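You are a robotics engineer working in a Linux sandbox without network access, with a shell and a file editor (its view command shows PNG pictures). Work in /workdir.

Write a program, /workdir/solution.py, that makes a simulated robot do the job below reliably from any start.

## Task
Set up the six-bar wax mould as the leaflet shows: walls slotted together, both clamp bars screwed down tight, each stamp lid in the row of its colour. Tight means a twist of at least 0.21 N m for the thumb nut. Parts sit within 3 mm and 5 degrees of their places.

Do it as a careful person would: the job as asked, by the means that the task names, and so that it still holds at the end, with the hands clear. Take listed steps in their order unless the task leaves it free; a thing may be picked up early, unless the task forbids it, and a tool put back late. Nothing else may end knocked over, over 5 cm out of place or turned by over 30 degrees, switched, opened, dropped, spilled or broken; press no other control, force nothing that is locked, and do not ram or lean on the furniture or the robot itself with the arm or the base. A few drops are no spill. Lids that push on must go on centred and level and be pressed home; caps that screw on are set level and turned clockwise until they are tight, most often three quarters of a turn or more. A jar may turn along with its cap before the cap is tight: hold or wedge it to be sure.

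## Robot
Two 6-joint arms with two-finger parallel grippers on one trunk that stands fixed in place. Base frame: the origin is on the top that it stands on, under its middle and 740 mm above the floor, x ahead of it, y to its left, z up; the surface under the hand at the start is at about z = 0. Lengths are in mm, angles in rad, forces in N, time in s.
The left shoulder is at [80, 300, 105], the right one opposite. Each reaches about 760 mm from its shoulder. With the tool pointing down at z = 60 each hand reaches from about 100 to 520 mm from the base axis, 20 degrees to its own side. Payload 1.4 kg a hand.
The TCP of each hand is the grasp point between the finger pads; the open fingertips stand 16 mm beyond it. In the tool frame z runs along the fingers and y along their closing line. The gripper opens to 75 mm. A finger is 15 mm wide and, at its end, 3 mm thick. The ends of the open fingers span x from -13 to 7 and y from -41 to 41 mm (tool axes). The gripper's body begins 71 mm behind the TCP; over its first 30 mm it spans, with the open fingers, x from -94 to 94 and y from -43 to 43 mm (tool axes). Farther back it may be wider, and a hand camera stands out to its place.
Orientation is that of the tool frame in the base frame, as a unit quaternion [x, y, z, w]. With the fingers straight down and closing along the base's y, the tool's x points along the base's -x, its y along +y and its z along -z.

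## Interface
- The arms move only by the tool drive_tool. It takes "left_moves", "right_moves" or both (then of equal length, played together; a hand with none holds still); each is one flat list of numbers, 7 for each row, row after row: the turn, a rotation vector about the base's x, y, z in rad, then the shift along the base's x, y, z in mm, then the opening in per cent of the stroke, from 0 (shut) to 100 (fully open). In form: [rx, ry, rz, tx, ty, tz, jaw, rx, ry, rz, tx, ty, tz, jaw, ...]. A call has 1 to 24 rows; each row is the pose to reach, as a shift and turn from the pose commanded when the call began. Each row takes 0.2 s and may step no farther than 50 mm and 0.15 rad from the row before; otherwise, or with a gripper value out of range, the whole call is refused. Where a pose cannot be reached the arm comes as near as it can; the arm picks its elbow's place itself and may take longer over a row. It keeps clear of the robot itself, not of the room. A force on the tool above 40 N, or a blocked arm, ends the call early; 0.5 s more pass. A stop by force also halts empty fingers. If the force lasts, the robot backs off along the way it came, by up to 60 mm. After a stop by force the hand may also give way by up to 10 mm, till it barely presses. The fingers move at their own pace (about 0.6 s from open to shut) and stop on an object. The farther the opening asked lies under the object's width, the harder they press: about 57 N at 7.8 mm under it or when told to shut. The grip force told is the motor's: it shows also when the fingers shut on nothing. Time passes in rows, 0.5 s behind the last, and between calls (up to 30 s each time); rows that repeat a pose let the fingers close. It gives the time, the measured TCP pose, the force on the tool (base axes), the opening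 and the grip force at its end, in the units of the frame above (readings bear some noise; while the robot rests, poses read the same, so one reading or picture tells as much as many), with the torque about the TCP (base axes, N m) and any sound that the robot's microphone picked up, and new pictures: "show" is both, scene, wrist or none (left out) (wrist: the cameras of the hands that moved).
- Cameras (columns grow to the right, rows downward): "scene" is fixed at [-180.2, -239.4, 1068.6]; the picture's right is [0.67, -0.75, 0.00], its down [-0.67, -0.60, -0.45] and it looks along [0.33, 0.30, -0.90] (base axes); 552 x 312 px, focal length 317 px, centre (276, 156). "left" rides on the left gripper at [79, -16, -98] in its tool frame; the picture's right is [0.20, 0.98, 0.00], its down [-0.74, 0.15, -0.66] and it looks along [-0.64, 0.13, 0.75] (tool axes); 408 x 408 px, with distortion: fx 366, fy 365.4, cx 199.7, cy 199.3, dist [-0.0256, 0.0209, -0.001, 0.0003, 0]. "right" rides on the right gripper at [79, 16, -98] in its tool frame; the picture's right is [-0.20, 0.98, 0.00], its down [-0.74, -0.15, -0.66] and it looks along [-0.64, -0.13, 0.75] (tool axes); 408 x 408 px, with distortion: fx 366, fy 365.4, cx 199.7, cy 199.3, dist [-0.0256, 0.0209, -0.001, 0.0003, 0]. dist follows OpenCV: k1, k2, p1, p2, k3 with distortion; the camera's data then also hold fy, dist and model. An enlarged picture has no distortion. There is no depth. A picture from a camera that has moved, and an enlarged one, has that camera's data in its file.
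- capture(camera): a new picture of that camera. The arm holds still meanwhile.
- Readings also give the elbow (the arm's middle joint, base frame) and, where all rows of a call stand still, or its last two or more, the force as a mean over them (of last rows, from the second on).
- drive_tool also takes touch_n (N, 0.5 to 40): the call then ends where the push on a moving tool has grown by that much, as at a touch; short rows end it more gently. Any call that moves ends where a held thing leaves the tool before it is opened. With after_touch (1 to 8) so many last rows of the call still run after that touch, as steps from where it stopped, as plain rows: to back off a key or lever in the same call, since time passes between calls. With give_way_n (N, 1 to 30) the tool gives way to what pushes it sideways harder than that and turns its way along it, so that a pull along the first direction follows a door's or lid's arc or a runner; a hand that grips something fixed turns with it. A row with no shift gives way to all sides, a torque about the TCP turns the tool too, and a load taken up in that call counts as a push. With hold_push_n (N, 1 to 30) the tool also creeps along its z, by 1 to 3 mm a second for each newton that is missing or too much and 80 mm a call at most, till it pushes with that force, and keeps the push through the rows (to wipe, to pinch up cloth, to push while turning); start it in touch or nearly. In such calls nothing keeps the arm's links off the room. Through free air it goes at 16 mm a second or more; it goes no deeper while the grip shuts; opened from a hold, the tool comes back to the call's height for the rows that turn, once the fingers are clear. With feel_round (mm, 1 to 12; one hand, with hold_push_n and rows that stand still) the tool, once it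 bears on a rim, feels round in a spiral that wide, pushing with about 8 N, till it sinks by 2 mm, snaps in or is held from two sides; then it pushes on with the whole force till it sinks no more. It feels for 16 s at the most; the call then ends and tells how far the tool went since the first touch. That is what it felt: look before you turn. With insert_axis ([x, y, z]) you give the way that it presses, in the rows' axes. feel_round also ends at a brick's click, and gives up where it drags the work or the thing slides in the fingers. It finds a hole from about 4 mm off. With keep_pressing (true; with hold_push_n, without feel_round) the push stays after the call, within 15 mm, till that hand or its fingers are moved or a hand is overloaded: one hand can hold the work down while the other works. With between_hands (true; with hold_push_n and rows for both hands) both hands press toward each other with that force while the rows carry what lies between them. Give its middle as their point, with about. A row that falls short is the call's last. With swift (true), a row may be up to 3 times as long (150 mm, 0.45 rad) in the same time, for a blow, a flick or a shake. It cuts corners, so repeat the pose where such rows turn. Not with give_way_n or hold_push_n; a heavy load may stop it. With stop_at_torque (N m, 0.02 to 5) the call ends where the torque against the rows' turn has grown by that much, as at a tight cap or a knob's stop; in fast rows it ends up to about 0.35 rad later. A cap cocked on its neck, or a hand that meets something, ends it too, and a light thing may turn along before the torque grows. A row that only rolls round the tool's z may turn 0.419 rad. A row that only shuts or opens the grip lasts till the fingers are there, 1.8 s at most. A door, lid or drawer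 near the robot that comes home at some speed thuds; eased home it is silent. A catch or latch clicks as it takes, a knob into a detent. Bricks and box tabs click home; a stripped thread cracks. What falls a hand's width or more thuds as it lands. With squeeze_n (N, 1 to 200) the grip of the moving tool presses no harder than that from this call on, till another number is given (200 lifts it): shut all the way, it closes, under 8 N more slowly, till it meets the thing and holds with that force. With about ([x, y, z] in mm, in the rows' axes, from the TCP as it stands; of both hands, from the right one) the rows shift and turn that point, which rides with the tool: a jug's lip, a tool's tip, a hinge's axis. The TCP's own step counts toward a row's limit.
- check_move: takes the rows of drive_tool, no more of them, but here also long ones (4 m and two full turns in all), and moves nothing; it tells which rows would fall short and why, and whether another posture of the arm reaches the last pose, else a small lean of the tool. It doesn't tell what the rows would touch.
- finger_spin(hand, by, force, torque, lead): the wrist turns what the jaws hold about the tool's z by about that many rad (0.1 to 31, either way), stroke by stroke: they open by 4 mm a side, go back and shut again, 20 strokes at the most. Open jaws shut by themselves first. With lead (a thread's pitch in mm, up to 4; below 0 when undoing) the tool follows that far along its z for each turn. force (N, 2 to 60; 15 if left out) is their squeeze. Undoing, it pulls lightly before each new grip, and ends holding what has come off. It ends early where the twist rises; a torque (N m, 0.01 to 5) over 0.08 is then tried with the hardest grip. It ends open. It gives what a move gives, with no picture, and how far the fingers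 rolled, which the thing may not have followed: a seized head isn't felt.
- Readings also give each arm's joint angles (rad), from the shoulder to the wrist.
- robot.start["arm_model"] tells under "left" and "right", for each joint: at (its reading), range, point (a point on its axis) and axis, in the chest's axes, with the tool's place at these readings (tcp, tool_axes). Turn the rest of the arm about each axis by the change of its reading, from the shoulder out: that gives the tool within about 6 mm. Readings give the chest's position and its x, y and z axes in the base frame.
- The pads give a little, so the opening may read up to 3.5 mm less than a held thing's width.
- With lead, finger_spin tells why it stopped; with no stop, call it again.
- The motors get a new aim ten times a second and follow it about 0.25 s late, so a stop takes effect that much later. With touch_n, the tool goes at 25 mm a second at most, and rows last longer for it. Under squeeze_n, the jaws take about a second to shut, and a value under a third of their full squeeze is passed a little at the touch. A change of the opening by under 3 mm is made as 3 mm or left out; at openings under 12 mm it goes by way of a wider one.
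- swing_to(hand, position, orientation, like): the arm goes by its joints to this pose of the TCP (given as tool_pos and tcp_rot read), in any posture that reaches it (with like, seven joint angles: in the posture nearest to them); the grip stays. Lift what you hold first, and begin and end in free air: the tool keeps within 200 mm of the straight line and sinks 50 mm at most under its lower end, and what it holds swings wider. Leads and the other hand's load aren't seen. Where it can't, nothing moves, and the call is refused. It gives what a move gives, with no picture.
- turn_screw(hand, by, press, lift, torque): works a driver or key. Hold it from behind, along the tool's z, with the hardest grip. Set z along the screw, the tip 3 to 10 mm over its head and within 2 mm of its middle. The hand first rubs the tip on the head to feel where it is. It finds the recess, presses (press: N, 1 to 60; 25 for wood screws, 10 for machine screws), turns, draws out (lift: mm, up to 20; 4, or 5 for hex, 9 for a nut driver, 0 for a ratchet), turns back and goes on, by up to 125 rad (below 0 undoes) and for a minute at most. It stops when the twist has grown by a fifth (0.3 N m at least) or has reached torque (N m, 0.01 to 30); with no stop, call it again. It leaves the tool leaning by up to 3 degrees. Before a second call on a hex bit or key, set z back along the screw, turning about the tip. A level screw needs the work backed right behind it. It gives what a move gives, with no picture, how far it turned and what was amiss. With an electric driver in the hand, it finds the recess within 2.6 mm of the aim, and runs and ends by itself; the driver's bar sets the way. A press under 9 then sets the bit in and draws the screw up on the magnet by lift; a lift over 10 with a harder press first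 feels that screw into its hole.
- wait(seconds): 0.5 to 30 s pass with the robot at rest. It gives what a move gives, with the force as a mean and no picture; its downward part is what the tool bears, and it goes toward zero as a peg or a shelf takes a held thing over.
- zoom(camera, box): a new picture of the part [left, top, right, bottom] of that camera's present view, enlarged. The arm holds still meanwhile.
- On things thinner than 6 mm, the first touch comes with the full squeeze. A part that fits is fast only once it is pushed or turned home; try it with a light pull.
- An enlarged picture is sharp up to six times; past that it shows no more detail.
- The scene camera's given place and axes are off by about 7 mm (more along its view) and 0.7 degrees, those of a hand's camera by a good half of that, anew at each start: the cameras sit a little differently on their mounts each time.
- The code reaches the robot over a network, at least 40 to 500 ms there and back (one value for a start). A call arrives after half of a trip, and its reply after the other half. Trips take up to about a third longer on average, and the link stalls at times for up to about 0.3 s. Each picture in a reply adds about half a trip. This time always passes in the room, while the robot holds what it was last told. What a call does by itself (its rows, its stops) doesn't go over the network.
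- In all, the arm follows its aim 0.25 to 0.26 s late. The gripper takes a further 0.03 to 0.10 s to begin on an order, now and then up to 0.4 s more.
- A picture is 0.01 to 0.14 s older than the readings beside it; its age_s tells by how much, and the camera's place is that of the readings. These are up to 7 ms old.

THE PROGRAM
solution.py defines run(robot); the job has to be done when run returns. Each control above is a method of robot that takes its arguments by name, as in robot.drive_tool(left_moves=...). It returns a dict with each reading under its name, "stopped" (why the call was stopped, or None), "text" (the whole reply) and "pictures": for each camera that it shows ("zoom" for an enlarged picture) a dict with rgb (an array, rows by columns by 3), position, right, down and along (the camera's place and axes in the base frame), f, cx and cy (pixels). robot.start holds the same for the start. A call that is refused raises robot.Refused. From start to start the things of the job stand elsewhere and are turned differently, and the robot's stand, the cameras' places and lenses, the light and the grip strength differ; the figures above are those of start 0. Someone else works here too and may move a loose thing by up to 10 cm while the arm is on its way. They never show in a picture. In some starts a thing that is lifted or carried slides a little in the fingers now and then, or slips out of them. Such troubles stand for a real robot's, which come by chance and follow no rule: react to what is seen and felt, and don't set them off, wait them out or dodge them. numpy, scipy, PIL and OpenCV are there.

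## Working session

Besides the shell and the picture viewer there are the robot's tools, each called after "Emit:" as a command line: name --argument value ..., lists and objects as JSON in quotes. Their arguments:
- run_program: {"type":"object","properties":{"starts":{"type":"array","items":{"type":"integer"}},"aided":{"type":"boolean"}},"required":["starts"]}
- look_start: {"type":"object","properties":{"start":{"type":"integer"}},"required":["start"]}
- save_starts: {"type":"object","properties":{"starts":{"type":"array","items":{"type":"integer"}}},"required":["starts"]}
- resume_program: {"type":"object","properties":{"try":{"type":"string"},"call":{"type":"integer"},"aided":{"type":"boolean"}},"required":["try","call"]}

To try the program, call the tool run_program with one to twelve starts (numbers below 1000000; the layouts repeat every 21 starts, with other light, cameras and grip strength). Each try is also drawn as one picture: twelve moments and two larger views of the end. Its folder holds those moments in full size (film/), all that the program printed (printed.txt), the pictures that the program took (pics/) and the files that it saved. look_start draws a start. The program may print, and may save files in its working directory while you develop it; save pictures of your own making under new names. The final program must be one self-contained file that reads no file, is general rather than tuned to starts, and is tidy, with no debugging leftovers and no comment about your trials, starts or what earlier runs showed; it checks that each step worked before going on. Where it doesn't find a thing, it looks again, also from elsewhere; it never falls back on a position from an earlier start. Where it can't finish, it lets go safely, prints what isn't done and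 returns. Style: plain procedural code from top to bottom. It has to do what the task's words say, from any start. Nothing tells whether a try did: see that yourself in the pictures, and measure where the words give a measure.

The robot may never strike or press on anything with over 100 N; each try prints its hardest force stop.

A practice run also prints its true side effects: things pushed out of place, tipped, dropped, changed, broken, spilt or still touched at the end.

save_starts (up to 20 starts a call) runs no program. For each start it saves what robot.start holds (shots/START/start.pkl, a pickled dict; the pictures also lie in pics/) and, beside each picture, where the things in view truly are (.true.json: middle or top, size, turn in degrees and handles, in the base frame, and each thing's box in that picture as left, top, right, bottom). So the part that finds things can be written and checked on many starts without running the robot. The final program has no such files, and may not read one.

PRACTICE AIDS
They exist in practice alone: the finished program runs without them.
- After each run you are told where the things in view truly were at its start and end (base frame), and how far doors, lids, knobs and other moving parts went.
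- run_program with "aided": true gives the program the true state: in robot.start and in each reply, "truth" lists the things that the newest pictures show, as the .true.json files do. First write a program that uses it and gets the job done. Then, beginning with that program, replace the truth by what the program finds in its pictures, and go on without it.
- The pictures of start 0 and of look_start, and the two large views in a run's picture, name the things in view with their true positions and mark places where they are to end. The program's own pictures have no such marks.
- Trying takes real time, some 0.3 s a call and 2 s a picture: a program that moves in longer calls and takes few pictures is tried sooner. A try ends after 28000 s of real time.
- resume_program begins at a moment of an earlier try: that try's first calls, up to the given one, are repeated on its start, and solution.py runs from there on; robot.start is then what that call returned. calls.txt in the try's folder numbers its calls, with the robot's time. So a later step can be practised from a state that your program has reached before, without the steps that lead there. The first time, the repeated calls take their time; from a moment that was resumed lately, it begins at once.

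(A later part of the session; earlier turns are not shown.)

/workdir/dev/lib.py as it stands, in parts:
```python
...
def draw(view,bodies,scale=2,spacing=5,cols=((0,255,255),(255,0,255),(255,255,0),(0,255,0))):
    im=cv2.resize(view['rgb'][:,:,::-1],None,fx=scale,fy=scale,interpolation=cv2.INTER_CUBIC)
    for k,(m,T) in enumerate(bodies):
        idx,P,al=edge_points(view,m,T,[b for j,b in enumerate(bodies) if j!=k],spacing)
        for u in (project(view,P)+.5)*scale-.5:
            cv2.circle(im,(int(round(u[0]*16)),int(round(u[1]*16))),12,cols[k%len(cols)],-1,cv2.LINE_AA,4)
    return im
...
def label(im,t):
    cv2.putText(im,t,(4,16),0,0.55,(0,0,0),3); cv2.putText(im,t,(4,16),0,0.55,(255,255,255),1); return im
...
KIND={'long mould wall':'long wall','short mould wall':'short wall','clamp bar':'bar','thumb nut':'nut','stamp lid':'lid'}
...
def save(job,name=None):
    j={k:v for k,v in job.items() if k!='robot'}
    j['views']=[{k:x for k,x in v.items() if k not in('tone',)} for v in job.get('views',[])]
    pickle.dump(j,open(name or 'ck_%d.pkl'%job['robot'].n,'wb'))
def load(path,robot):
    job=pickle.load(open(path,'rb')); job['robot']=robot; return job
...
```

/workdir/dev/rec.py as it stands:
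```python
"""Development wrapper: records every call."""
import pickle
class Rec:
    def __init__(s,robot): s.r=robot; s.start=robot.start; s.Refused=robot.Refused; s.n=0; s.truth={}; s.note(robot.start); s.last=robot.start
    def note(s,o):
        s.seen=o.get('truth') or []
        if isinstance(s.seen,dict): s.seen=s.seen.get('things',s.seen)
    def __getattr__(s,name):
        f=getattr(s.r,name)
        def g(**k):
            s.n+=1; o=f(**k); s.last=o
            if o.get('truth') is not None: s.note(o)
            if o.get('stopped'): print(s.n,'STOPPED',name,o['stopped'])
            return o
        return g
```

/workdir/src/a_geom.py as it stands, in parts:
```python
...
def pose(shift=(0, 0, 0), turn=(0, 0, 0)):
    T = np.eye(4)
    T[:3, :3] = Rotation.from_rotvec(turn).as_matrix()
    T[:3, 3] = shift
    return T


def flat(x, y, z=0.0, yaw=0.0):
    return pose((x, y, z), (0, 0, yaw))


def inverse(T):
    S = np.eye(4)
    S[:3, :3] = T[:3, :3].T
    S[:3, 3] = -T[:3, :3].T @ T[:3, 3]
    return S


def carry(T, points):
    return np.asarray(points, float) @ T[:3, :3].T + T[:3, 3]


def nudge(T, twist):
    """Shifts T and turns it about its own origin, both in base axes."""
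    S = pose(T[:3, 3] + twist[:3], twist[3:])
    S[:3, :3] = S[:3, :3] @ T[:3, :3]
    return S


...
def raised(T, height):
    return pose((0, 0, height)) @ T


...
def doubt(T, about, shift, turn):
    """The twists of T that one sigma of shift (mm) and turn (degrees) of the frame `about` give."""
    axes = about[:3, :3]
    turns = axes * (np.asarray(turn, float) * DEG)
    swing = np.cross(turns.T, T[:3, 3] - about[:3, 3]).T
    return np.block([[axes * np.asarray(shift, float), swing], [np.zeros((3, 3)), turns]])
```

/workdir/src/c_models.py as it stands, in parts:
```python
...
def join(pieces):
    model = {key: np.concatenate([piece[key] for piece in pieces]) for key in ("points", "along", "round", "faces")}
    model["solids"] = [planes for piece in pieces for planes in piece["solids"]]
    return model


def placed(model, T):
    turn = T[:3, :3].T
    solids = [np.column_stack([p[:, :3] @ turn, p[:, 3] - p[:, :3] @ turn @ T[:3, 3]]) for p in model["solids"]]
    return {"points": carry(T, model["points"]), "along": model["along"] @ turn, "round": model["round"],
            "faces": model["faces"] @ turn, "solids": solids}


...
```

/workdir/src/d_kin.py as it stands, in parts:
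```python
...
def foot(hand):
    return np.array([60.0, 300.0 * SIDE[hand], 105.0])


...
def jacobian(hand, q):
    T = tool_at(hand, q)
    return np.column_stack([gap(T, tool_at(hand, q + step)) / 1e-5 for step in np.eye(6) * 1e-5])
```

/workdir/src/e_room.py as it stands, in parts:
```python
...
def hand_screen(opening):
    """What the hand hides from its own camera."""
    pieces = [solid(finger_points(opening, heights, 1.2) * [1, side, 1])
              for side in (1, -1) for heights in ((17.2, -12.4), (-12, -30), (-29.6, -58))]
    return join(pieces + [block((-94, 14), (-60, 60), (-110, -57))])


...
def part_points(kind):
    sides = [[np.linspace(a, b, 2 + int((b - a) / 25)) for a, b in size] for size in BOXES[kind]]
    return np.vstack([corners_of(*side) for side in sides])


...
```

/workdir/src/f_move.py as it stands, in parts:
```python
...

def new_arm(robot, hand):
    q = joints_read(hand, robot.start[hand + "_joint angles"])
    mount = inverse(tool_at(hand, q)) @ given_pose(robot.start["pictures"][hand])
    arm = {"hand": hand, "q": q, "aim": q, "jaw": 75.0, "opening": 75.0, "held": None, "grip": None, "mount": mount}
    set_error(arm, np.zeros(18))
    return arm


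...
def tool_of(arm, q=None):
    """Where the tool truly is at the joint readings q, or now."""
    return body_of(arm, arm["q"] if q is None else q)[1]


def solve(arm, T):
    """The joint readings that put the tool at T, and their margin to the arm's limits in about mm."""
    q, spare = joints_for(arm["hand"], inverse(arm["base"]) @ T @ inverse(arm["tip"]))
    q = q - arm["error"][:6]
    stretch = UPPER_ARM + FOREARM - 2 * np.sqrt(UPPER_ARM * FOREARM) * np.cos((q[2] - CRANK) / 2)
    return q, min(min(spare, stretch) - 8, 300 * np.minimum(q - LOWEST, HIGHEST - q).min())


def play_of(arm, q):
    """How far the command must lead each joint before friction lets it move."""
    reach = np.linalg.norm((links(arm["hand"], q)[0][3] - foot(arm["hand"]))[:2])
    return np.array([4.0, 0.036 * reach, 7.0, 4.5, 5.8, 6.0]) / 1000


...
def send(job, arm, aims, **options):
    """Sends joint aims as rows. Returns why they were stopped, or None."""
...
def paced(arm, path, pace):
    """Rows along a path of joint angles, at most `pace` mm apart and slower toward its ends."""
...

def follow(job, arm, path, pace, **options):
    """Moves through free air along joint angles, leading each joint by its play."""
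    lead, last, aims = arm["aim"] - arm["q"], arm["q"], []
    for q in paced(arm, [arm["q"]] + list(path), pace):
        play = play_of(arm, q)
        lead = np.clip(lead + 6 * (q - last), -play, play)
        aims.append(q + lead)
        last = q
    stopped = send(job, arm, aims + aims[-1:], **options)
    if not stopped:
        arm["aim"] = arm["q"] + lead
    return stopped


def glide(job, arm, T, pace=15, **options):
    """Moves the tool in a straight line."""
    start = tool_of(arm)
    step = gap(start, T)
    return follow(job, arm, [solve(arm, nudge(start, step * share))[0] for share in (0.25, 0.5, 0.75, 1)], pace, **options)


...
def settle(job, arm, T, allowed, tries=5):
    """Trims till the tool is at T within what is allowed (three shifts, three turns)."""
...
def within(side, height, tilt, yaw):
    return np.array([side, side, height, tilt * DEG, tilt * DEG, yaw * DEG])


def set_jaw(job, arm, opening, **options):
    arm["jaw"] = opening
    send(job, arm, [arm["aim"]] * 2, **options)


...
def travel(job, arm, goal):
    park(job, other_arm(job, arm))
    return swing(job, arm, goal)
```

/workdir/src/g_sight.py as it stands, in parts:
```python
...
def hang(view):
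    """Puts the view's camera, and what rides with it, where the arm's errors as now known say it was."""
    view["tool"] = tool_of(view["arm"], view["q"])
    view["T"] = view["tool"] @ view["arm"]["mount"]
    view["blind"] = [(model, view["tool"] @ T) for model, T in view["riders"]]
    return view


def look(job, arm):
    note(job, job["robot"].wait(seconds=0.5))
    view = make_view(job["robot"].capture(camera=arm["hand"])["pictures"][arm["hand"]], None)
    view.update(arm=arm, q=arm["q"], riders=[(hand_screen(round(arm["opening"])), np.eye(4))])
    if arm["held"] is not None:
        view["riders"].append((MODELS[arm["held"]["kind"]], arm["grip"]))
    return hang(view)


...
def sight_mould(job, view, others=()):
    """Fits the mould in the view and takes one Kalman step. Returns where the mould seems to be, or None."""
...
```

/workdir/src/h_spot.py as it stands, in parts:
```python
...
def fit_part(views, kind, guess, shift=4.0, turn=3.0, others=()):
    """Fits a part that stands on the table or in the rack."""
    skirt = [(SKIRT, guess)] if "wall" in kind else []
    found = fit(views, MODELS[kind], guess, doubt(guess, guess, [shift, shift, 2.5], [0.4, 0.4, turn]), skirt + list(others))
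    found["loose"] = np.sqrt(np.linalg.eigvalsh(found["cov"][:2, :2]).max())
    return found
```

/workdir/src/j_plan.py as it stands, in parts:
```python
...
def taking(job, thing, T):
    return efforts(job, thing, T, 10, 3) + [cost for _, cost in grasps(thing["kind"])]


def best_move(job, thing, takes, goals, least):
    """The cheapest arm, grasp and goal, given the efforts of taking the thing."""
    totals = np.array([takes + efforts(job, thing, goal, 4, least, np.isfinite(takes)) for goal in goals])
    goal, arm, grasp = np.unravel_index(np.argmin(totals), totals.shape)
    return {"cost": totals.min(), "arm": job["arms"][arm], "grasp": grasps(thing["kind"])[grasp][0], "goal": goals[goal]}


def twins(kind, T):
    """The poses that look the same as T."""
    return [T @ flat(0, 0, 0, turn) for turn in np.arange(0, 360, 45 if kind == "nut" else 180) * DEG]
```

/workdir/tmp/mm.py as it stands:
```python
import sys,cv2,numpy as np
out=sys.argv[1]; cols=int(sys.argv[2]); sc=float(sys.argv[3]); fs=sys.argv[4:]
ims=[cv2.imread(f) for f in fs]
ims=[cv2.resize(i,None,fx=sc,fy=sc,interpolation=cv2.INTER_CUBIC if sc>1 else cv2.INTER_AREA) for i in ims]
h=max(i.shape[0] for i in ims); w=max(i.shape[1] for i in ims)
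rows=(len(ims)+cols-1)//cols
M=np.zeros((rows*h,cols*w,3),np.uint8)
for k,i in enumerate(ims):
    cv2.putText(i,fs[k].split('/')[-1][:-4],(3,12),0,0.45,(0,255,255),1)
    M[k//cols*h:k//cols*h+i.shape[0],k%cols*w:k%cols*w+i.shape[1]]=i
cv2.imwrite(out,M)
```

```bash
cd /workdir; cat > tmp/t35.py <<'E'
import sys; sys.path.insert(0,'dev')
from lib import *
log=pickle.load(open('runs/015_start11/k.pkl','rb'))
D=np.array([a-q for a,q,_,_ in log]); TAU=np.array([jacobian('left',q).T@np.r_[np.array(f)/1000,m] for a,q,f,m in log])
for j in range(6):
    A=np.c_[D[:,j],np.ones(len(D))]; c=np.linalg.lstsq(A,-TAU[:,j],rcond=None)[0]
    print(j,c,'rms %.2f'%np.std(A@c+TAU[:,j]),'d',D[5*j:5*j+5,j]*1000,'tau',TAU[5*j:5*j+5,j])
print(np.array([l[2] for l in log[5:10]]))
E
python3 tmp/t35.py
```

```text
0 [63.74  0.17] rms 0.25 d [ 15.  33. -17. -31.   2.] tau [-1.29 -2.41  0.72  1.72 -0.39]
1 [49.07 -0.08] rms 0.79 d [ 23.  47. -23. -39.   7.] tau [-1.39 -1.88  0.67  2.1  -0.18]
2 [85.31  0.44] rms 0.48 d [ 12.  29. -36. -43.   7.] tau [-1.66 -2.45  2.87  3.61 -0.23]
3 [3.72 0.16] rms 0.59 d [ 34.  67. -37. -75.   3.] tau [-0.97 -0.73 -0.67 -0.25 -0.32]
4 [ 7.1  -0.01] rms 0.12 d [ 28.  64. -45. -80.  -4.] tau [-0.1  -0.36  0.4   0.69  0.05]
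5 [ 8.19 -0.02] rms 0.03 d [ 25.  48. -22. -43.   3.] tau [-0.18 -0.39  0.2   0.36  0.01]
[[-0.7 -1.7  3.6]
 [-4.   3.1  4.6]
 [ 3.6 -5.3 -1.6]
 [ 3.5 -5.1 -5.3]
 [-4.1  2.5 -0.1]]
```

```bash
cd /workdir; python3 - <<'E'
s=open('src/g_sight.py').read()
s=s.replace('''    """Puts the view's camera, and what rides with it, where the arm's errors as now known say it was."""''','''    """Puts the view's camera and hand where the arm's errors, as now known, say that they were."""''')
s=s.replace('''    view["blind"] = [(model, view["tool"] @ T) for model, T in view["riders"]]''','''    view["blind"] = [(hand_screen(view["opening"]), view["tool"])]''')
s=s.replace('''    view.update(arm=arm, q=arm["q"], riders=[(hand_screen(round(arm["opening"])), np.eye(4))])
    if arm["held"] is not None:
        view["riders"].append((MODELS[arm["held"]["kind"]], arm["grip"]))
''','''    view.update(arm=arm, q=arm["q"], opening=round(arm["opening"]))
''')
open('src/g_sight.py','w').write(s)
s=open('src/f_move.py').read()
s=s.replace('''def new_arm(''','''STIFFNESS = np.array([65, 65, 70, 8, 8, 8]) * 1000.0


def new_arm(''')
a=s.index('def follow(job'); b=s.index('def glide(')
s=s[:a]+'''def led(arm, path, lead):
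    """Aims for these joint angles, each joint led by its play in the way that it turns."""
    last, aims = arm["q"], []
    for q in path:
        play = play_of(arm, q)
        lead = np.clip(lead + 6 * (q - last), -play, play)
        aims.append(q + lead)
        last = q
    return np.array(aims)


def follow(job, arm, path, pace, **options):
    """Moves through free air along joint angles."""
    aims = led(arm, paced(arm, [arm["q"]] + list(path), pace), arm["aim"] - arm["q"])
    stopped = send(job, arm, [*aims, aims[-1]], **options)
    if not stopped:
        arm["aim"] = arm["q"] + aims[-1] - path[-1]
    return stopped


def bear(job, arm, steps, at=(0, 0, 0), **options):
    """Takes the held part through (pose, force) steps; the soft joints are bent so that its point `at` bears that force."""
    path, bends = [], []
    for T, force in steps:
        tool = T @ inverse(arm["grip"])
        path.append(solve(arm, tool)[0])
        wrench = np.concatenate([force, np.cross(carry(T, at) - tool[:3, 3], force)])
        bends.append(wrench @ jacobian(arm["hand"], path[-1]) / STIFFNESS)
    return send(job, arm, led(arm, path, arm["aim"] - arm["q"]) + bends, **options)


def relax(job, arm):
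    send(job, arm, [arm["q"]] * 2)


'''+s[b:]
open('src/f_move.py','w').write(s)
E
cat > src/k_pick.py <<'E'


# ---------------------------------------------------------------- taking and letting go

def neighbours(job, thing, T):
    """The models of what may hide a part of this thing at T."""
    loose = [other for other in job["things"] if other is not thing and not other["set"]]
    near = [(MODELS[other["kind"]], other["T"]) for other in loose if np.linalg.norm(other["T"][:3, 3] - T[:3, 3]) < 300]
    return near + [(job["mould"], job["plate"])]


def sight_thing(job, view, thing, shift, turn):
    """Fits a thing near its known place. False if it isn't there."""
    found = fit_part([view], thing["kind"], thing["T"], shift, turn * (thing["kind"] != "nut"), neighbours(job, thing, thing["T"]))
    if found["met"] < 0.7 or found["count"] < 25:
        return False
    thing["T"] = found["T"]
    return True


def sight_held(job, view):
    """Fits the held part between the pads. False if it isn't seen there."""
    arm = view["arm"]
    guess, kind = view["tool"] @ arm["grip"], arm["held"]["kind"]
    for slip in (1, 4):
        doubts = doubt(guess, view["tool"] @ pose(PAD), [slip, 0.4, slip], [0.3, 0.7 * slip, 0.3])
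        doubts = np.hstack([doubts, doubt(guess, guess, [0] * 3, [0, 0, 1.5 * slip * (kind == "lid")])])
        found = fit([view], MODELS[kind], guess, doubts, [(job["mould"], job["plate"])])
        if found["met"] > 0.8:
            arm["grip"] = inverse(view["tool"]) @ found["T"]
            return True
    return False


def held_at(arm):
    return tool_of(arm) @ arm["grip"]


def above(arm, tool, most):
    """The highest pose over this one that the arm reaches, up to `most`."""
    heights = [height for height in np.arange(most, 30, -10) if solve(arm, raised(tool, height))[1] > 3]
    return raised(tool, max(heights, default=30))


def holds(arm, kind):
    return abs(arm["opening"] - WIDTHS[kind] + 0.5) < 2.5


def centred(grip, kind):
    """The pose of a part in the tool's frame once the pads have closed on it."""
    if kind in GRIP_SPOTS:
        normal = grip[:3, 1] * np.sign(grip[1, 1])
        turn = np.cross(normal, (0, 1, 0))
        grip = pose(PAD, turn) @ pose(-PAD) @ grip
    else:
        grip = pose(PAD, (np.arcsin(grip[1, 2]) * np.sign(grip[2, 2]), 0, 0)) @ pose(-PAD) @ grip
    return pose((0, -grip[1, 3], 0)) @ grip


def pick(job, arm, thing, grasp):
    """Closes in on the thing by sight, grips it and lifts it. False if it wasn't there or isn't held."""
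    kind = thing["kind"]
    if not travel(job, arm, solve(arm, above(arm, thing["T"] @ grasp, 90))[0]):
        return False
    if not sight_thing(job, look(job, arm), thing, 5, 3):
        return False
    arm["jaw"] = WIDTHS[kind] + 13
    glide(job, arm, raised(thing["T"] @ grasp, 28))
    there = sight_thing(job, look(job, arm), thing, 1.5, 0.8)
    if there:
        settle(job, arm, raised(thing["T"] @ grasp, 26), within(1.5, 3, 1, 1.5))
        glide(job, arm, thing["T"] @ grasp, 8)
        there = sight_thing(job, look(job, arm), thing, 1.2, 0.6)
    if there:
        settle(job, arm, thing["T"] @ grasp, within(1.2, 1.2, 0.8, 1))
        set_jaw(job, arm, 0)
        if holds(arm, kind):
            arm["held"], arm["grip"] = thing, centred(inverse(tool_of(arm)) @ thing["T"], kind)
            glide(job, arm, above(arm, tool_of(arm), 90))
            return holds(arm, kind)
    back_off(job, arm, WIDTHS[kind] + 13)
    return False


def back_off(job, arm, opening):
    """Opens the fingers a little, rises clear and opens them fully."""
    if arm["held"] is not None and holds(arm, arm["held"]["kind"]):
        arm["held"]["T"] = held_at(arm)
    arm["held"], arm["aim"] = None, arm["q"]
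    set_jaw(job, arm, opening)
    glide(job, arm, above(arm, tool_of(arm), 70), 12)
    set_jaw(job, arm, 75)
E
cat > src/l_place.py <<'E'


# ---------------------------------------------------------------- putting parts into the mould

def line_up(job, arm, T, allowed):
    """Brings the held part to the pose T of the mould's frame, by sight. Returns the mould's pose, or None."""
    for _ in range(4):
        view = look(job, arm)
        if not holds(arm, arm["held"]["kind"]):
            return None
        sight_held(job, view)
        mould = sight_mould(job, view, [(MODELS[arm["held"]["kind"]], view["tool"] @ arm["grip"])])
        mould = job["plate"] if mould is None else mould
        target = mould @ T @ inverse(arm["grip"])
        if np.linalg.norm(gap(tool_of(arm), target)[:3]) < 9:
            settle(job, arm, target, allowed)
            return mould
        glide(job, arm, raised(target, 3), 12)
    return None


def between(steps, counts):
    """Even rows from one (pose, force) step to the next."""
    return [(nudge(A, gap(A, B) * share), np.add(f, np.subtract(g, f) * share))
            for (A, f), (B, g), count in zip(steps, steps[1:], counts) for share in np.arange(1, count + 1) / count]


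def shaken(T, force, shift, turn, count):
    """Steps that circle about T and rock about its upright."""
    return [(nudge(T, np.array([shift * np.cos(angle), shift * np.sin(angle), 0, 0, 0, turn * DEG * np.sin(1.5 * angle)])), force)
            for angle in np.arange(count) * np.pi / 3] + [(T, force)] * 2


def sunk(arm, goal):
    """How far the highest corner of the held part is over its place in the goal."""
    corners = part_points(arm["held"]["kind"])
    return (carry(held_at(arm), corners) - carry(goal, corners))[:, 2].max()


def put_long_wall(job, arm, goal):
    """Dips one corner into the groove, pushes it to the groove's side and end, and lays the wall down."""
    end = 1 if inverse(arm["grip"])[0, 3] >= 0 else -1
    side = 1 if goal[:3, 1] @ (job["plate"] @ goal)[:3, 3] > 0 else -1
    side = 1 if (job["plate"] @ goal)[:3, 1] @ ((job["plate"] @ goal)[:3, 3] - foot(arm["hand"])) < 0 else -1
    corner = np.array([151 * end, 4 * side, 0])

    def dipped(short, across, height, roll, pitch):
        turn = pose(turn=(0, end * pitch * DEG, 0)) @ pose(turn=(-side * roll * DEG, 0, 0))
        return goal @ pose(corner + [-end * short, side * across, height]) @ turn @ pose(-corner)

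    mould = line_up(job, arm, dipped(9, -4, 10, 7, 3), within(1, 2, 0.6, 0.5))
    if mould is None:
        return False
    along, across = ((mould @ goal)[:3, :2] * [end, side]).T
    steps = [(held_at(arm), 0 * UP), (mould @ dipped(9, -4, 5, 7, 3), -0.6 * UP),
             (mould @ dipped(9, 2, 4, 7, 3), 0.8 * across - 0.8 * UP), (mould @ dipped(9, 1, 0, 3, 3), 0.3 * across - 0.8 * UP)]
    bear(job, arm, between(steps, (4, 8, 6)), corner)
    print("corner", carry(inverse(mould @ goal) @ held_at(arm), corner) - corner)
    steps = [steps[-1], (mould @ dipped(5, 0, 0, 0, 3), -0.6 * UP), (mould @ dipped(-2, 0, 0, 0, 3), 2 * along - 0.6 * UP),
             (mould @ dipped(-1, 0, 0, 0, -0.3), 2 * along - 0.6 * UP)]
    bear(job, arm, between(steps, (3, 7, 12)), corner)
    print("laid", gap(mould @ goal, held_at(arm))[:3], sunk(arm, mould @ goal))
    bear(job, arm, shaken(mould @ goal, -6 * UP, 1.5, 0.4, 12))
    relax(job, arm)
    print("pressed", gap(mould @ goal, held_at(arm))[:3], sunk(arm, mould @ goal))
    return sunk(arm, mould @ goal) < 3


def put_short_wall(job, arm, goal):
    mould = line_up(job, arm, raised(goal, 33), within(0.8, 2, 0.6, 0.5))
    if mould is None:
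        return False
    seat = mould @ goal
    steps = [(held_at(arm), 0 * UP), (raised(seat, 17), 0 * UP), (raised(seat, 8), -2 * UP), (seat, -5 * UP)]
    bear(job, arm, between(steps, (6, 5, 4)))
    print("down", gap(seat, held_at(arm))[:3], sunk(arm, seat))
    bear(job, arm, shaken(seat, -6 * UP, 1.5, 0.6, 12))
    relax(job, arm)
    print("pressed", gap(seat, held_at(arm))[:3], sunk(arm, seat))
    return sunk(arm, seat) < 3


def add_to_mould(job, thing, goal):
    thing["T"], thing["set"] = job["plate"] @ goal, True
    job["mould"] = join([job["mould"], placed(MODELS[thing["kind"]], goal)])
E
cat >> dev/lib.py <<'E'
import os
_fit=fit; DEV={'robot':None,'k':0,'on':False}
def fit(views,model,guess,doubts,others=()):
    r=_fit(views,model,guess,doubts,others)
    if DEV['on']:
        os.makedirs('fits',exist_ok=True); DEV['k']+=1
        name=next((k for k,m in MODELS.items() if m is model),'mould'); g=gap(guess,r['T'])
        im=draw(views[0],[(model,r['T'])]+[(dict(m,points=m['points'][:0],along=m['along'][:0],round=m['round'][:0],faces=m['faces'][:0]),T) for m,T in others],scale=1.5,spacing=7)
        t='%d %s met %.2f n %d off %.1f'%(DEV['robot'].n,name,r['met'],r['count'],r['off'])
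        cv2.imwrite('fits/%04d_%03d_%s.jpg'%(DEV['robot'].n,DEV['k'],name.replace(' ','')),label(im,t))
        open('fits.txt','a').write('%s %s %s\n'%(t,g[:3],g[3:]/DEG))
        pickle.dump(dict(view={k:v for k,v in views[0].items() if k not in ('tone','arm','colours','open')},model=name if name!='mould' else model,guess=guess,doubts=doubts,others=others,r=r),open('fits/%04d_%03d.pkl'%(DEV['robot'].n,DEV['k']),'wb')) if DEV.get('pk') else 0
    return r
def watch(robot,pk=False): DEV.update(robot=robot,on=True,pk=pk)
def move_in(job,kind,goal,put):
    loose=[t for t in job['things'] if t['kind']==kind and not t['set']]
    plans=[dict(best_move(job,t,taking(job,t,t['T']),[job['plate']@g for g in twins(kind,goal)],12),thing=t) for t in loose]
    p=min(plans,key=lambda p:p['cost']); arm=p['arm']; t=p['thing']
    print(kind,goal[:2,3],'cost %.1f'%p['cost'],arm['hand'],'spot %.0f tilt %.0f'%(p['grasp'][0,3],np.arccos(-p['grasp'][2,2])/DEG),'call',job['robot'].n)
    if not np.isfinite(p['cost']): return False
    if not pick(job,arm,t,p['grasp']): print('PICK FAILED',arm['opening']); return False
    g=inverse(job['plate'])@p['goal']
    travel(job,arm,solve(arm,above(arm,p['goal']@inverse(arm['grip']),70))[0])
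    ok=put(job,arm,g); back_off(job,arm,WIDTHS[kind]+8); add_to_mould(job,t,g)
    print(' ->',ok,[(x['centre'],x['yaw'],x['tilt']) for x in job['robot'].seen if KIND[x['name']]==kind and np.linalg.norm(np.array(x['centre'][:2])-p['goal'][:2,3])<30])
    save(job); return ok
E
cat > solution.py <<'E'
import sys; sys.path.insert(0,'/workdir/dev')
from lib import *
from rec import Rec
import time
def run(robot):
    robot=Rec(robot); robot.n=172; job=load('/workdir/runs/014_start11/ck_172.pkl',robot); watch(robot,True)
    job['views']=[]
    for x in GROOVES[::-1]:
        if not move_in(job,'long wall',flat(x,0,GROOVE_FLOOR,np.pi/2),put_long_wall): return
E
```

```text
(no output)
```

Emit:
resume_program --try "014_start11" --call 172 --aided true

```text
start 11: the program ran to its end; ended at 449 s after 89 calls; force stops 0; side effects: none; picture: runs/016_start11/film.png
truly, at the start (base frame, mm): long mould wall middle [376.0, 212.0, 21.0], turned 0.0 degrees; long mould wall middle [376.0, 248.0, 21.0], turned 0.0 degrees; long mould wall middle [376.0, 284.0, 21.0], turned 0.0 degrees; short mould wall middle [346.0, 503.0, 14.0], turned -144.0 degrees; short mould wall middle [376.0, 356.0, 18.0], turned 0.0 degrees; short mould wall middle [376.0, 392.0, 18.0], turned 0.0 degrees; short mould wall middle [376.0, 428.0, 18.0], turned 0.0 degrees; clamp bar middle [109.0, 67.0, 6.0], turned -98.0 degrees; clamp bar middle [221.0, -10.0, 6.0], turned -103.0 degrees; stamp lid middle [498.0, -257.0, 16.0], turned -98.0 degrees; stamp lid middle [244.0, -432.0, 16.0], turned 156.0 degrees; stamp lid middle [486.0, -500.0, 16.0], turned -20.0 degrees; stamp lid middle [254.0, -243.0, 16.0], turned 14.0 degrees; stamp lid middle [407.0,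 -236.0, 16.0], turned -82.0 degrees; stamp lid middle [368.0, -369.0, 16.0], turned -42.0 degrees; thumb nut middle [116.0, -184.0, 9.0], turned 134.0 degrees
truly, at the end (base frame, mm): long mould wall middle [464.0, 0.0, 27.0], turned -90.0 degrees; long mould wall middle [338.0, 0.0, 27.0], turned -90.0 degrees; long mould wall middle [401.0, 0.0, 27.0], turned -90.0 degrees; short mould wall middle [346.0, 503.0, 14.0], turned -144.0 degrees; short mould wall middle [376.0, 356.0, 18.0], turned 0.0 degrees; short mould wall middle [376.0, 392.0, 18.0], turned 0.0 degrees; short mould wall middle [376.0, 428.0, 18.0], turned 0.0 degrees; clamp bar middle [109.0, 67.0, 6.0], turned -98.0 degrees; clamp bar middle [221.0, -10.0, 6.0], turned -103.0 degrees; stamp lid middle [498.0, -257.0, 16.0], turned -98.0 degrees; stamp lid middle [244.0, -432.0, 16.0], turned 156.0 degrees; stamp lid middle [486.0, -500.0, 16.0], turned -20.0 degrees; stamp lid middle [254.0, -243.0, 16.0], turned 14.0 degrees; stamp lid middle [407.0, -236.0, 16.0], turned -82.0 degrees; stamp lid middle [368.0, -369.0, 16.0], turned -42.0 degrees; thumb nut middle [116.0, -184.0, 9.0], turned 134.0 degrees
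long wall [63.  0.] cost 2.0 left spot -30 tilt 25 call 172
corner [ 8.16  1.33 -1.19]
laid [ 1.73  3.1  -0.23] 0.13628590141014918
pressed [ 1.4   1.62 -0.  ] 0.5224025096395177
 -> True [([464.0, 0.0, 27.0], -90.0, 0)]
long wall [0. 0.] cost 0.8 left spot -15 tilt 10 call 205
corner [ 8.71  0.23 -1.37]
laid [ 0.4   2.79 -0.08] 0.20278966104811502
pressed [ 0.94  1.67 -1.76] -0.890520528313079
 -> True [([401.0, 0.0, 27.0], -90.0, 0)]
long wall [-63.   0.] cost 0.9 left spot 22 tilt 10 call 234
corner [-10.63  -0.04  -1.79]
laid [-0.02 -0.97  0.3 ] 1.5468973331531615
pressed [-0.85 -0.31 -0.82] 0.0062557221761494475
 -> True [([338.0, 0.0, 27.0], -90.0, 0)]
```

```bash
cd /workdir; ls runs/016_start11; head -3 runs/016_start11/calls.txt | cut -c1-150; tail -2 runs/016_start11/calls.txt | cut -c1-150; cat runs/016_start11/fits.txt | head -12; python3 tmp/mm.py tmp/a.png 4 0.65 $(ls runs/016_start11/fits/*.jpg | head -8)
```

```text
calls.txt
ck_205.pkl
ck_234.pkl
ck_261.pkl
film
film.png
fits
fits.txt
pics
printed.txt
solution.py
1 0.1 s capture
2 0.3 s capture
3 4.0 s drive_tool
260 446.8 s drive_tool
261 449.1 s drive_tool
176 long wall met 0.86 n 107 off 0.9 [-2.76 -1.12  1.36] [-0.03  0.12 -0.45]
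179 long wall met 0.90 n 117 off 1.8 [ 2.    0.55 -2.76] [-0.07 -0.11  0.14]
183 long wall met 0.96 n 140 off 1.6 [1.36 1.08 0.99] [-0.15 -0.2   0.16]
192 long wall met 0.94 n 138 off 0.7 [ 0.22 -0.09 -0.01] [-0.19  0.05  0.12]
192 mould met 0.96 n 279 off 2.0 [-1.16 -0.54  1.47] [-0.84  0.29 -0.3 ]
195 long wall met 0.99 n 143 off 0.5 [ 0.09 -0.23 -0.38] [ 0.17 -0.01  0.01]
195 mould met 0.99 n 270 off 0.7 [ 0.45 -0.73  0.35] [-0.05  0.11  0.08]
208 long wall met 0.89 n 126 off 1.8 [-3.02  2.32  3.93] [-0.11  0.04  0.27]
211 long wall met 0.93 n 115 off 2.6 [ 3.33 -0.29 -2.78] [ 0.1   0.23 -0.  ]
215 long wall met 0.98 n 140 off 1.5 [ 1.14 -0.94 -1.24] [ 0.24 -0.17 -0.15]
223 long wall met 0.97 n 137 off 1.3 [ 0.14 -0.06 -0.56] [0.14 0.29 0.04]
223 mould met 0.91 n 617 off 1.2 [0.03 0.02 0.3 ] [-0.34  0.14 -0.01]
```

View /workdir/tmp/a.png

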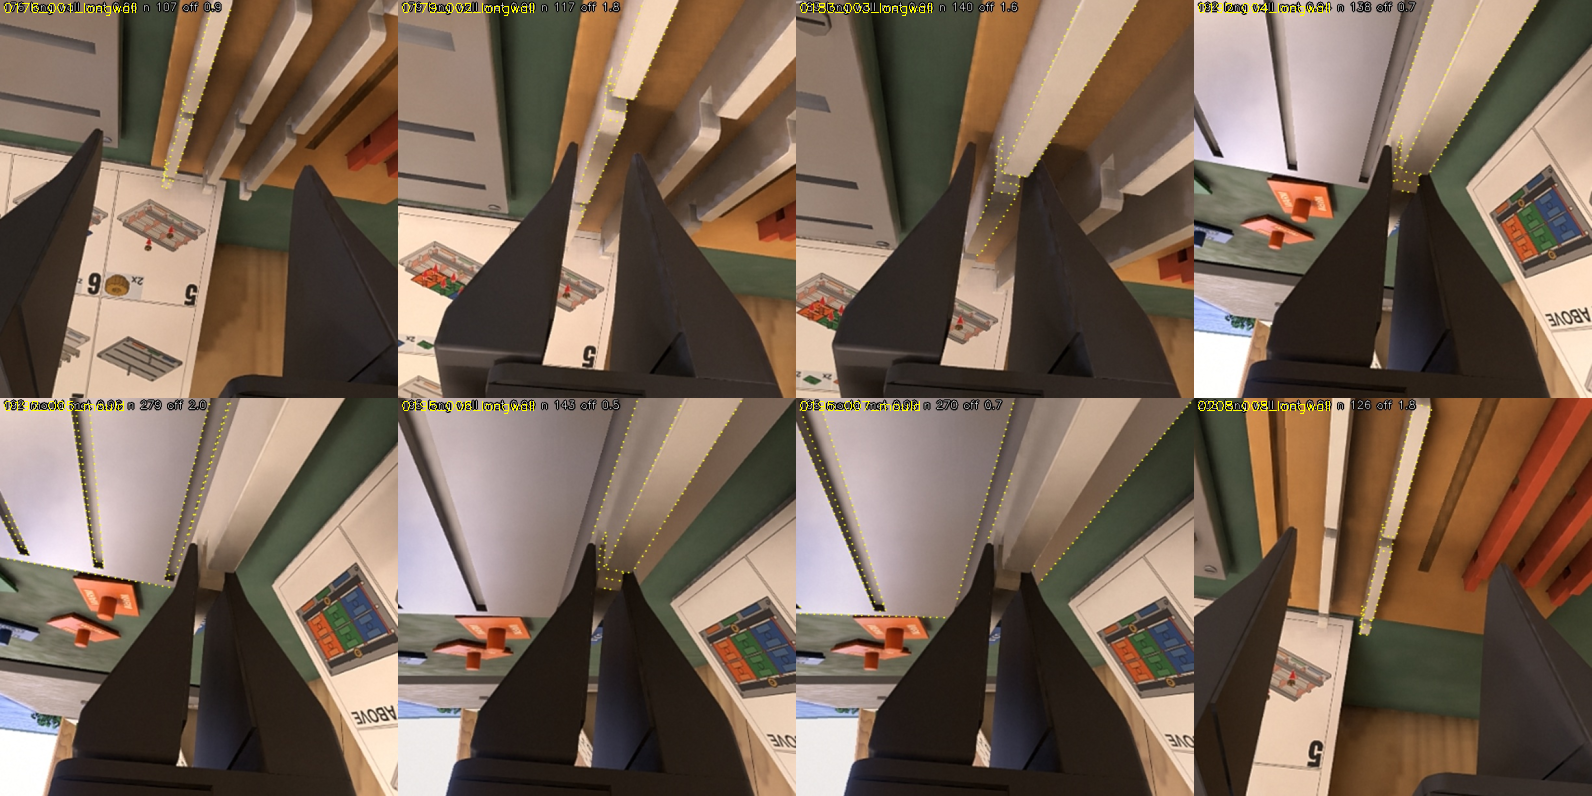

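```bash
cd /workdir; cat > solution.py <<'E'
import sys; sys.path.insert(0,'/workdir/dev')
from lib import *
from rec import Rec
import time
def run(robot):
    robot=Rec(robot); robot.n=261; job=load('/workdir/runs/016_start11/ck_261.pkl',robot); watch(robot,True)
    for y in NOTCHES:
        if not move_in(job,'short wall',flat(0,y,PLATE_TOP),put_short_wall): print('failed')
E
```

```text
(no output)
```

Emit:
resume_program --try "016_start11" --call 261 --aided true

```text
start 11: the program ran to its end; ended at 636 s after 115 calls; force stops 0; side effects: none; picture: runs/017_start11/film.png
truly, at the start (base frame, mm): long mould wall middle [376.0, 212.0, 21.0], turned 0.0 degrees; long mould wall middle [376.0, 248.0, 21.0], turned 0.0 degrees; long mould wall middle [376.0, 284.0, 21.0], turned 0.0 degrees; short mould wall middle [346.0, 503.0, 14.0], turned -144.0 degrees; short mould wall middle [376.0, 356.0, 18.0], turned 0.0 degrees; short mould wall middle [376.0, 392.0, 18.0], turned 0.0 degrees; short mould wall middle [376.0, 428.0, 18.0], turned 0.0 degrees; clamp bar middle [109.0, 67.0, 6.0], turned -98.0 degrees; clamp bar middle [221.0, -10.0, 6.0], turned -103.0 degrees; stamp lid middle [498.0, -257.0, 16.0], turned -98.0 degrees; stamp lid middle [244.0, -432.0, 16.0], turned 156.0 degrees; stamp lid middle [486.0, -500.0, 16.0], turned -20.0 degrees; stamp lid middle [254.0, -243.0, 16.0], turned 14.0 degrees; stamp lid middle [407.0, -236.0, 16.0], turned -82.0 degrees; stamp lid middle [368.0, -369.0, 16.0], turned -42.0 degrees; thumb nut middle [116.0, -184.0, 9.0], turned 134.0 degrees
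truly, at the end (base frame, mm): long mould wall middle [464.0, 0.0, 27.0], turned -90.0 degrees; long mould wall middle [338.0, 0.0, 27.0], turned -90.0 degrees; long mould wall middle [401.0, 0.0, 27.0], turned -90.0 degrees; short mould wall middle [401.0, 135.0, 30.0], turned 180.0 degrees; short mould wall middle [401.0, -44.0, 30.0], turned 0.0 degrees; short mould wall middle [400.0, 46.0, 30.0], turned 0.0 degrees; short mould wall middle [400.0, -135.0, 30.0], turned 0.0 degrees; clamp bar middle [109.0, 67.0, 6.0], turned -98.0 degrees; clamp bar middle [221.0, -10.0, 6.0], turned -103.0 degrees; stamp lid middle [498.0, -257.0, 16.0], turned -98.0 degrees; stamp lid middle [244.0, -432.0, 16.0], turned 156.0 degrees; stamp lid middle [486.0, -500.0, 16.0], turned -20.0 degrees; stamp lid middle [254.0, -243.0, 16.0], turned 14.0 degrees; stamp lid middle [407.0, -236.0, 16.0], turned -82.0 degrees; stamp lid middle [368.0, -369.0, 16.0], turned -42.0 degrees; thumb nut middle [116.0, -184.0, 9.0], turned 134.0 degrees
short wall [   0. -135.] cost 3.4 left spot -28 tilt 35 call 261
down [-1.11 -0.15 -0.51] -0.46722031371698236
pressed [0.8  0.54 1.37] 1.5035109982775303
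 -> True [([400.0, -135.0, 30.0], 0.0, 0)]
short wall [  0. -45.] cost 1.3 left spot -26 tilt 20 call 291
down [-1.81 -0.03 -1.54] -0.8922727234809393
pressed [-0.06  1.06 -0.65] -0.1033539261993468
 -> True [([401.0, -44.0, 30.0], 0.0, 0)]
short wall [ 0. 45.] cost 0.9 left spot -34 tilt 5 call 319
down [-1.12  0.79 -1.6 ] -0.6314716686236093
pressed [-0.82  0.14 -0.18] 0.6146076916892955
 -> True [([400.0, 46.0, 30.0], 0.0, 0)]
short wall [  0. 135.] cost 0.7 left spot 20 tilt 5 call 347
down [-0.74  1.77 -1.29] -0.384285102079879
pressed [1.28 1.85 0.43] 0.457445495528205
 -> True [([401.0, 135.0, 30.0], 180.0, 0)]
```

```bash
cd /workdir; python3 - <<'E'
s=open('src/l_place.py').read()
s=s.replace('''    side = 1 if goal[:3, 1] @ (job["plate"] @ goal)[:3, 3] > 0 else -1
''','')
s=s.replace('''def add_to_mould(''','''def over_stud(job, arm, goal):
    """Sets the held part's hole over the stud. Returns the pose of its seat, or None."""
    on_top = STUD_TOP - goal[2, 3]
    for radius in (1.5, 2.5, 3.5):
        mould = line_up(job, arm, raised(goal, on_top + 3), within(0.6, 1.5, 0.6, 0.4))
        if mould is None:
            return None
        seat = mould @ goal
        print("lined", gap(raised(seat, on_top + 3), held_at(arm))[:3])
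        bear(job, arm, between([(held_at(arm), 0 * UP), (raised(seat, on_top), 0 * UP), (raised(seat, on_top - 4), -1.5 * UP)], (3, 5)))
        print("down", gap(raised(seat, on_top), held_at(arm))[:3])
        if held_at(arm)[2, 3] - seat[2, 3] > on_top - 2:
            bear(job, arm, shaken(raised(seat, on_top - 3), -1.5 * UP, radius, 0, 18))
            print("shaken", gap(raised(seat, on_top), held_at(arm))[:3])
        if held_at(arm)[2, 3] - seat[2, 3] < on_top - 2:
            return seat
        glide(job, arm, raised(seat, on_top + 6) @ inverse(arm["grip"]), 5)
    return None


def put_bar(job, arm, goal):
    seat = over_stud(job, arm, goal)
    if seat is None:
        return False
    outward = job["plate"][:3, 0] * np.sign(goal[0, 3])
    bear(job, arm, between([(held_at(arm), 0 * UP), (raised(seat, 9), 1.0 * outward), (raised(seat, 2), 1.0 * outward - UP)], (6, 6)))
    print("low", gap(seat, held_at(arm))[:3], gap(seat, held_at(arm))[3:] / DEG, sunk(arm, seat))
    for turn in (0.8, 1.5, 2.5):
        if sunk(arm, seat) > 4:
            bear(job, arm, shaken(raised(seat, 2), 1.0 * outward - 1.5 * UP, 0.5, turn, 16))
            print("rocked", gap(seat, held_at(arm))[:3], gap(seat, held_at(arm))[3:] / DEG, sunk(arm, seat))
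    relax(job, arm)
    return sunk(arm, seat) < 4.5


def add_to_mould(''')
open('src/l_place.py','w').write(s)
s=open('dev/lib.py').read()
s=s.replace("[job['plate']@g for g in twins(kind,goal)],12)","[job['plate']@raised(g,up) for g in twins(kind,goal)],12)").replace("def move_in(job,kind,goal,put):","def move_in(job,kind,goal,put,up=0):").replace("g=inverse(job['plate'])@p['goal']","g=raised(inverse(job['plate'])@p['goal'],-up)")
open('dev/lib.py','w').write(s)
E
ls runs/017_start11/ck*
cat > solution.py <<'E'
import sys; sys.path.insert(0,'/workdir/dev')
from lib import *
from rec import Rec
import time
def run(robot):
    robot=Rec(robot); robot.n=376; job=load('/workdir/runs/017_start11/ck_376.pkl',robot); watch(robot,True)
    for x in STUDS[::-1]:
        if not move_in(job,'bar',flat(x,0,BAR_SEAT,np.pi/2),put_bar,5): print('failed')
E
```

```text
runs/017_start11/ck_291.pkl
runs/017_start11/ck_319.pkl
runs/017_start11/ck_347.pkl
runs/017_start11/ck_376.pkl
```

Emit:
resume_program --try "017_start11" --call 376 --aided true

```text
start 11: the program ran to its end; ended at 781 s after 88 calls; force stops 0; side effects: none; picture: runs/018_start11/film.png
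truly, at the start (base frame, mm): long mould wall middle [376.0, 212.0, 21.0], turned 0.0 degrees; long mould wall middle [376.0, 248.0, 21.0], turned 0.0 degrees; long mould wall middle [376.0, 284.0, 21.0], turned 0.0 degrees; short mould wall middle [346.0, 503.0, 14.0], turned -144.0 degrees; short mould wall middle [376.0, 356.0, 18.0], turned 0.0 degrees; short mould wall middle [376.0, 392.0, 18.0], turned 0.0 degrees; short mould wall middle [376.0, 428.0, 18.0], turned 0.0 degrees; clamp bar middle [109.0, 67.0, 6.0], turned -98.0 degrees; clamp bar middle [221.0, -10.0, 6.0], turned -103.0 degrees; stamp lid middle [498.0, -257.0, 16.0], turned -98.0 degrees; stamp lid middle [244.0, -432.0, 16.0], turned 156.0 degrees; stamp lid middle [486.0, -500.0, 16.0], turned -20.0 degrees; stamp lid middle [254.0, -243.0, 16.0], turned 14.0 degrees; stamp lid middle [407.0, -236.0, 16.0], turned -82.0 degrees; stamp lid middle [368.0, -369.0, 16.0], turned -42.0 degrees; thumb nut middle [116.0, -184.0, 9.0], turned 134.0 degrees
truly, at the end (base frame, mm): long mould wall middle [464.0, 0.0, 27.0], turned -90.0 degrees; long mould wall middle [338.0, 0.0, 27.0], turned -90.0 degrees; long mould wall middle [401.0, 0.0, 27.0], turned -90.0 degrees; short mould wall middle [401.0, 135.0, 30.0], turned 180.0 degrees; short mould wall middle [401.0, -44.0, 30.0], turned 0.0 degrees; short mould wall middle [401.0, 46.0, 30.0], turned 0.0 degrees; clamp bar middle [323.0, 0.0, 44.0], turned -90.0 degrees; clamp bar middle [478.0, -4.0, 70.0], turned -90.0 degrees; stamp lid middle [498.0, -257.0, 16.0], turned -98.0 degrees; stamp lid middle [244.0, -432.0, 16.0], turned 156.0 degrees; stamp lid middle [486.0, -500.0, 16.0], turned -20.0 degrees; stamp lid middle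 [254.0, -243.0, 16.0], turned 14.0 degrees; stamp lid middle [407.0, -236.0, 16.0], turned -82.0 degrees; stamp lid middle [368.0, -369.0, 16.0], turned -42.0 degrees; thumb nut middle [116.0, -184.0, 9.0], turned 134.0 degrees; thumb nut middle [235.0, -318.0, 9.0], turned 122.0 degrees
bar [78.  0.] cost 2.9 right spot -33 tilt 25 call 376
lined [-0.56  0.32  0.92]
down [-0.66 -1.49 -0.81]
shaken [-1.64  1.22 -0.78]
lined [0.28 0.11 0.77]
down [-3.61 -1.23 -0.41]
shaken [-1.13 -0.17 -1.95]
lined [-0.2   0.01  1.12]
down [-1.82  1.04 -0.19]
shaken [-2.44  1.33 -1.05]
 -> False [([478.0, -4.0, 70.0], -90.0, 11)]
failed
bar [-78.   0.] cost 1.1 right spot -2 tilt 5 call 421
lined [ 0.05 -0.22  1.66]
down [-0.47 -1.23  0.03]
shaken [-1.8  -1.86 -0.86]
lined [-0.65 -0.32  0.64]
down [-0.05 -0.76 -7.38]
low [-2.36  1.73  6.19] [0.12 0.2  0.4 ] 6.529764077502307
rocked [-2.39  1.39  6.41] [0.35 0.06 0.  ] 7.311267834221276
rocked [-1.61  1.12  6.66] [ 0.39  0.03 -0.11] 7.669436469085859
rocked [-1.95  1.85  6.77] [ 0.48 -0.06  0.12] 8.015169511665526
 -> False [([323.0, 0.0, 44.0], -90.0, 0)]
failed
```

```bash
cd /workdir; cat runs/018_start11/fits.txt | cut -c1-100; ls runs/018_start11/fits/*.jpg > tmp/l; python3 tmp/mm.py tmp/a.png 3 0.9 $(sed -n '2p;3p;6p;7p;15p;18p' tmp/l)
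```

```text
381 bar met 0.98 n 117 off 1.5 [-0.16  4.61 -0.69] [ 0.31 -0.36  0.15]
384 bar met 1.00 n 158 off 2.9 [ 0.75  0.65 -2.22] [ 0.04 -1.06 -0.07]
388 bar met 1.00 n 182 off 4.6 [ 1.55 -0.36  0.73] [-0.36 -1.72 -0.33]
394 bar met 1.00 n 118 off 3.6 [-0.31  0.2   1.05] [-0.2   0.9   0.48]
394 mould met 0.98 n 354 off 1.6 [ 0.23  0.57 -0.54] [ 0.55 -0.13 -0.08]
397 bar met 1.00 n 117 off 1.7 [-0.01  0.17 -0.07] [-0.01  0.5  -0.04]
397 mould met 0.98 n 431 off 1.4 [-0.82  0.95 -0.1 ] [ 0.37  0.16 -0.02]
407 bar met 0.99 n 119 off 1.4 [-0.04 -0.1   0.03] [-0.05  0.42 -0.09]
407 mould met 0.98 n 425 off 1.2 [-0.46  0.49 -1.12] [ 0.17 -0.05  0.01]
414 bar met 0.99 n 119 off 0.8 [0.04 0.13 0.01] [ 0.09  0.22 -0.08]
414 mould met 0.98 n 422 off 1.5 [-0.84  0.85 -0.85] [0.2  0.04 0.12]
424 bar met 0.98 n 153 off 1.0 [-1.96 -1.22  1.98] [-0.05 -0.2  -0.02]
427 bar met 1.00 n 199 off 3.2 [ 0.06  2.04 -3.18] [ 0.31 -0.98 -0.03]
431 bar met 1.00 n 208 off 4.3 [ 0.7   1.06 -1.22] [-0.79 -1.43 -0.06]
440 bar met 0.96 n 125 off 1.7 [ 0.04 -1.08  1.04] [-0.47  0.13 -0.03]
440 mould met 0.91 n 451 off 1.1 [-0.64 -0.01 -0.71] [ 0.05 -0.08 -0.16]
443 bar met 0.93 n 125 off 0.5 [ 0.05 -0.02 -0.13] [-0.3  -0.06 -0.05]
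443 mould met 0.95 n 366 off 2.1 [-0.99  2.43  0.32] [ 0.25 -0.06  0.26]
453 bar met 0.89 n 123 off 0.5 [ 0.01 -0.09  0.01] [-0.27 -0.06 -0.06]
453 mould met 0.97 n 401 off 0.9 [-0.15 -0.07 -0.08] [ 0.11 -0.19 -0.04]
```

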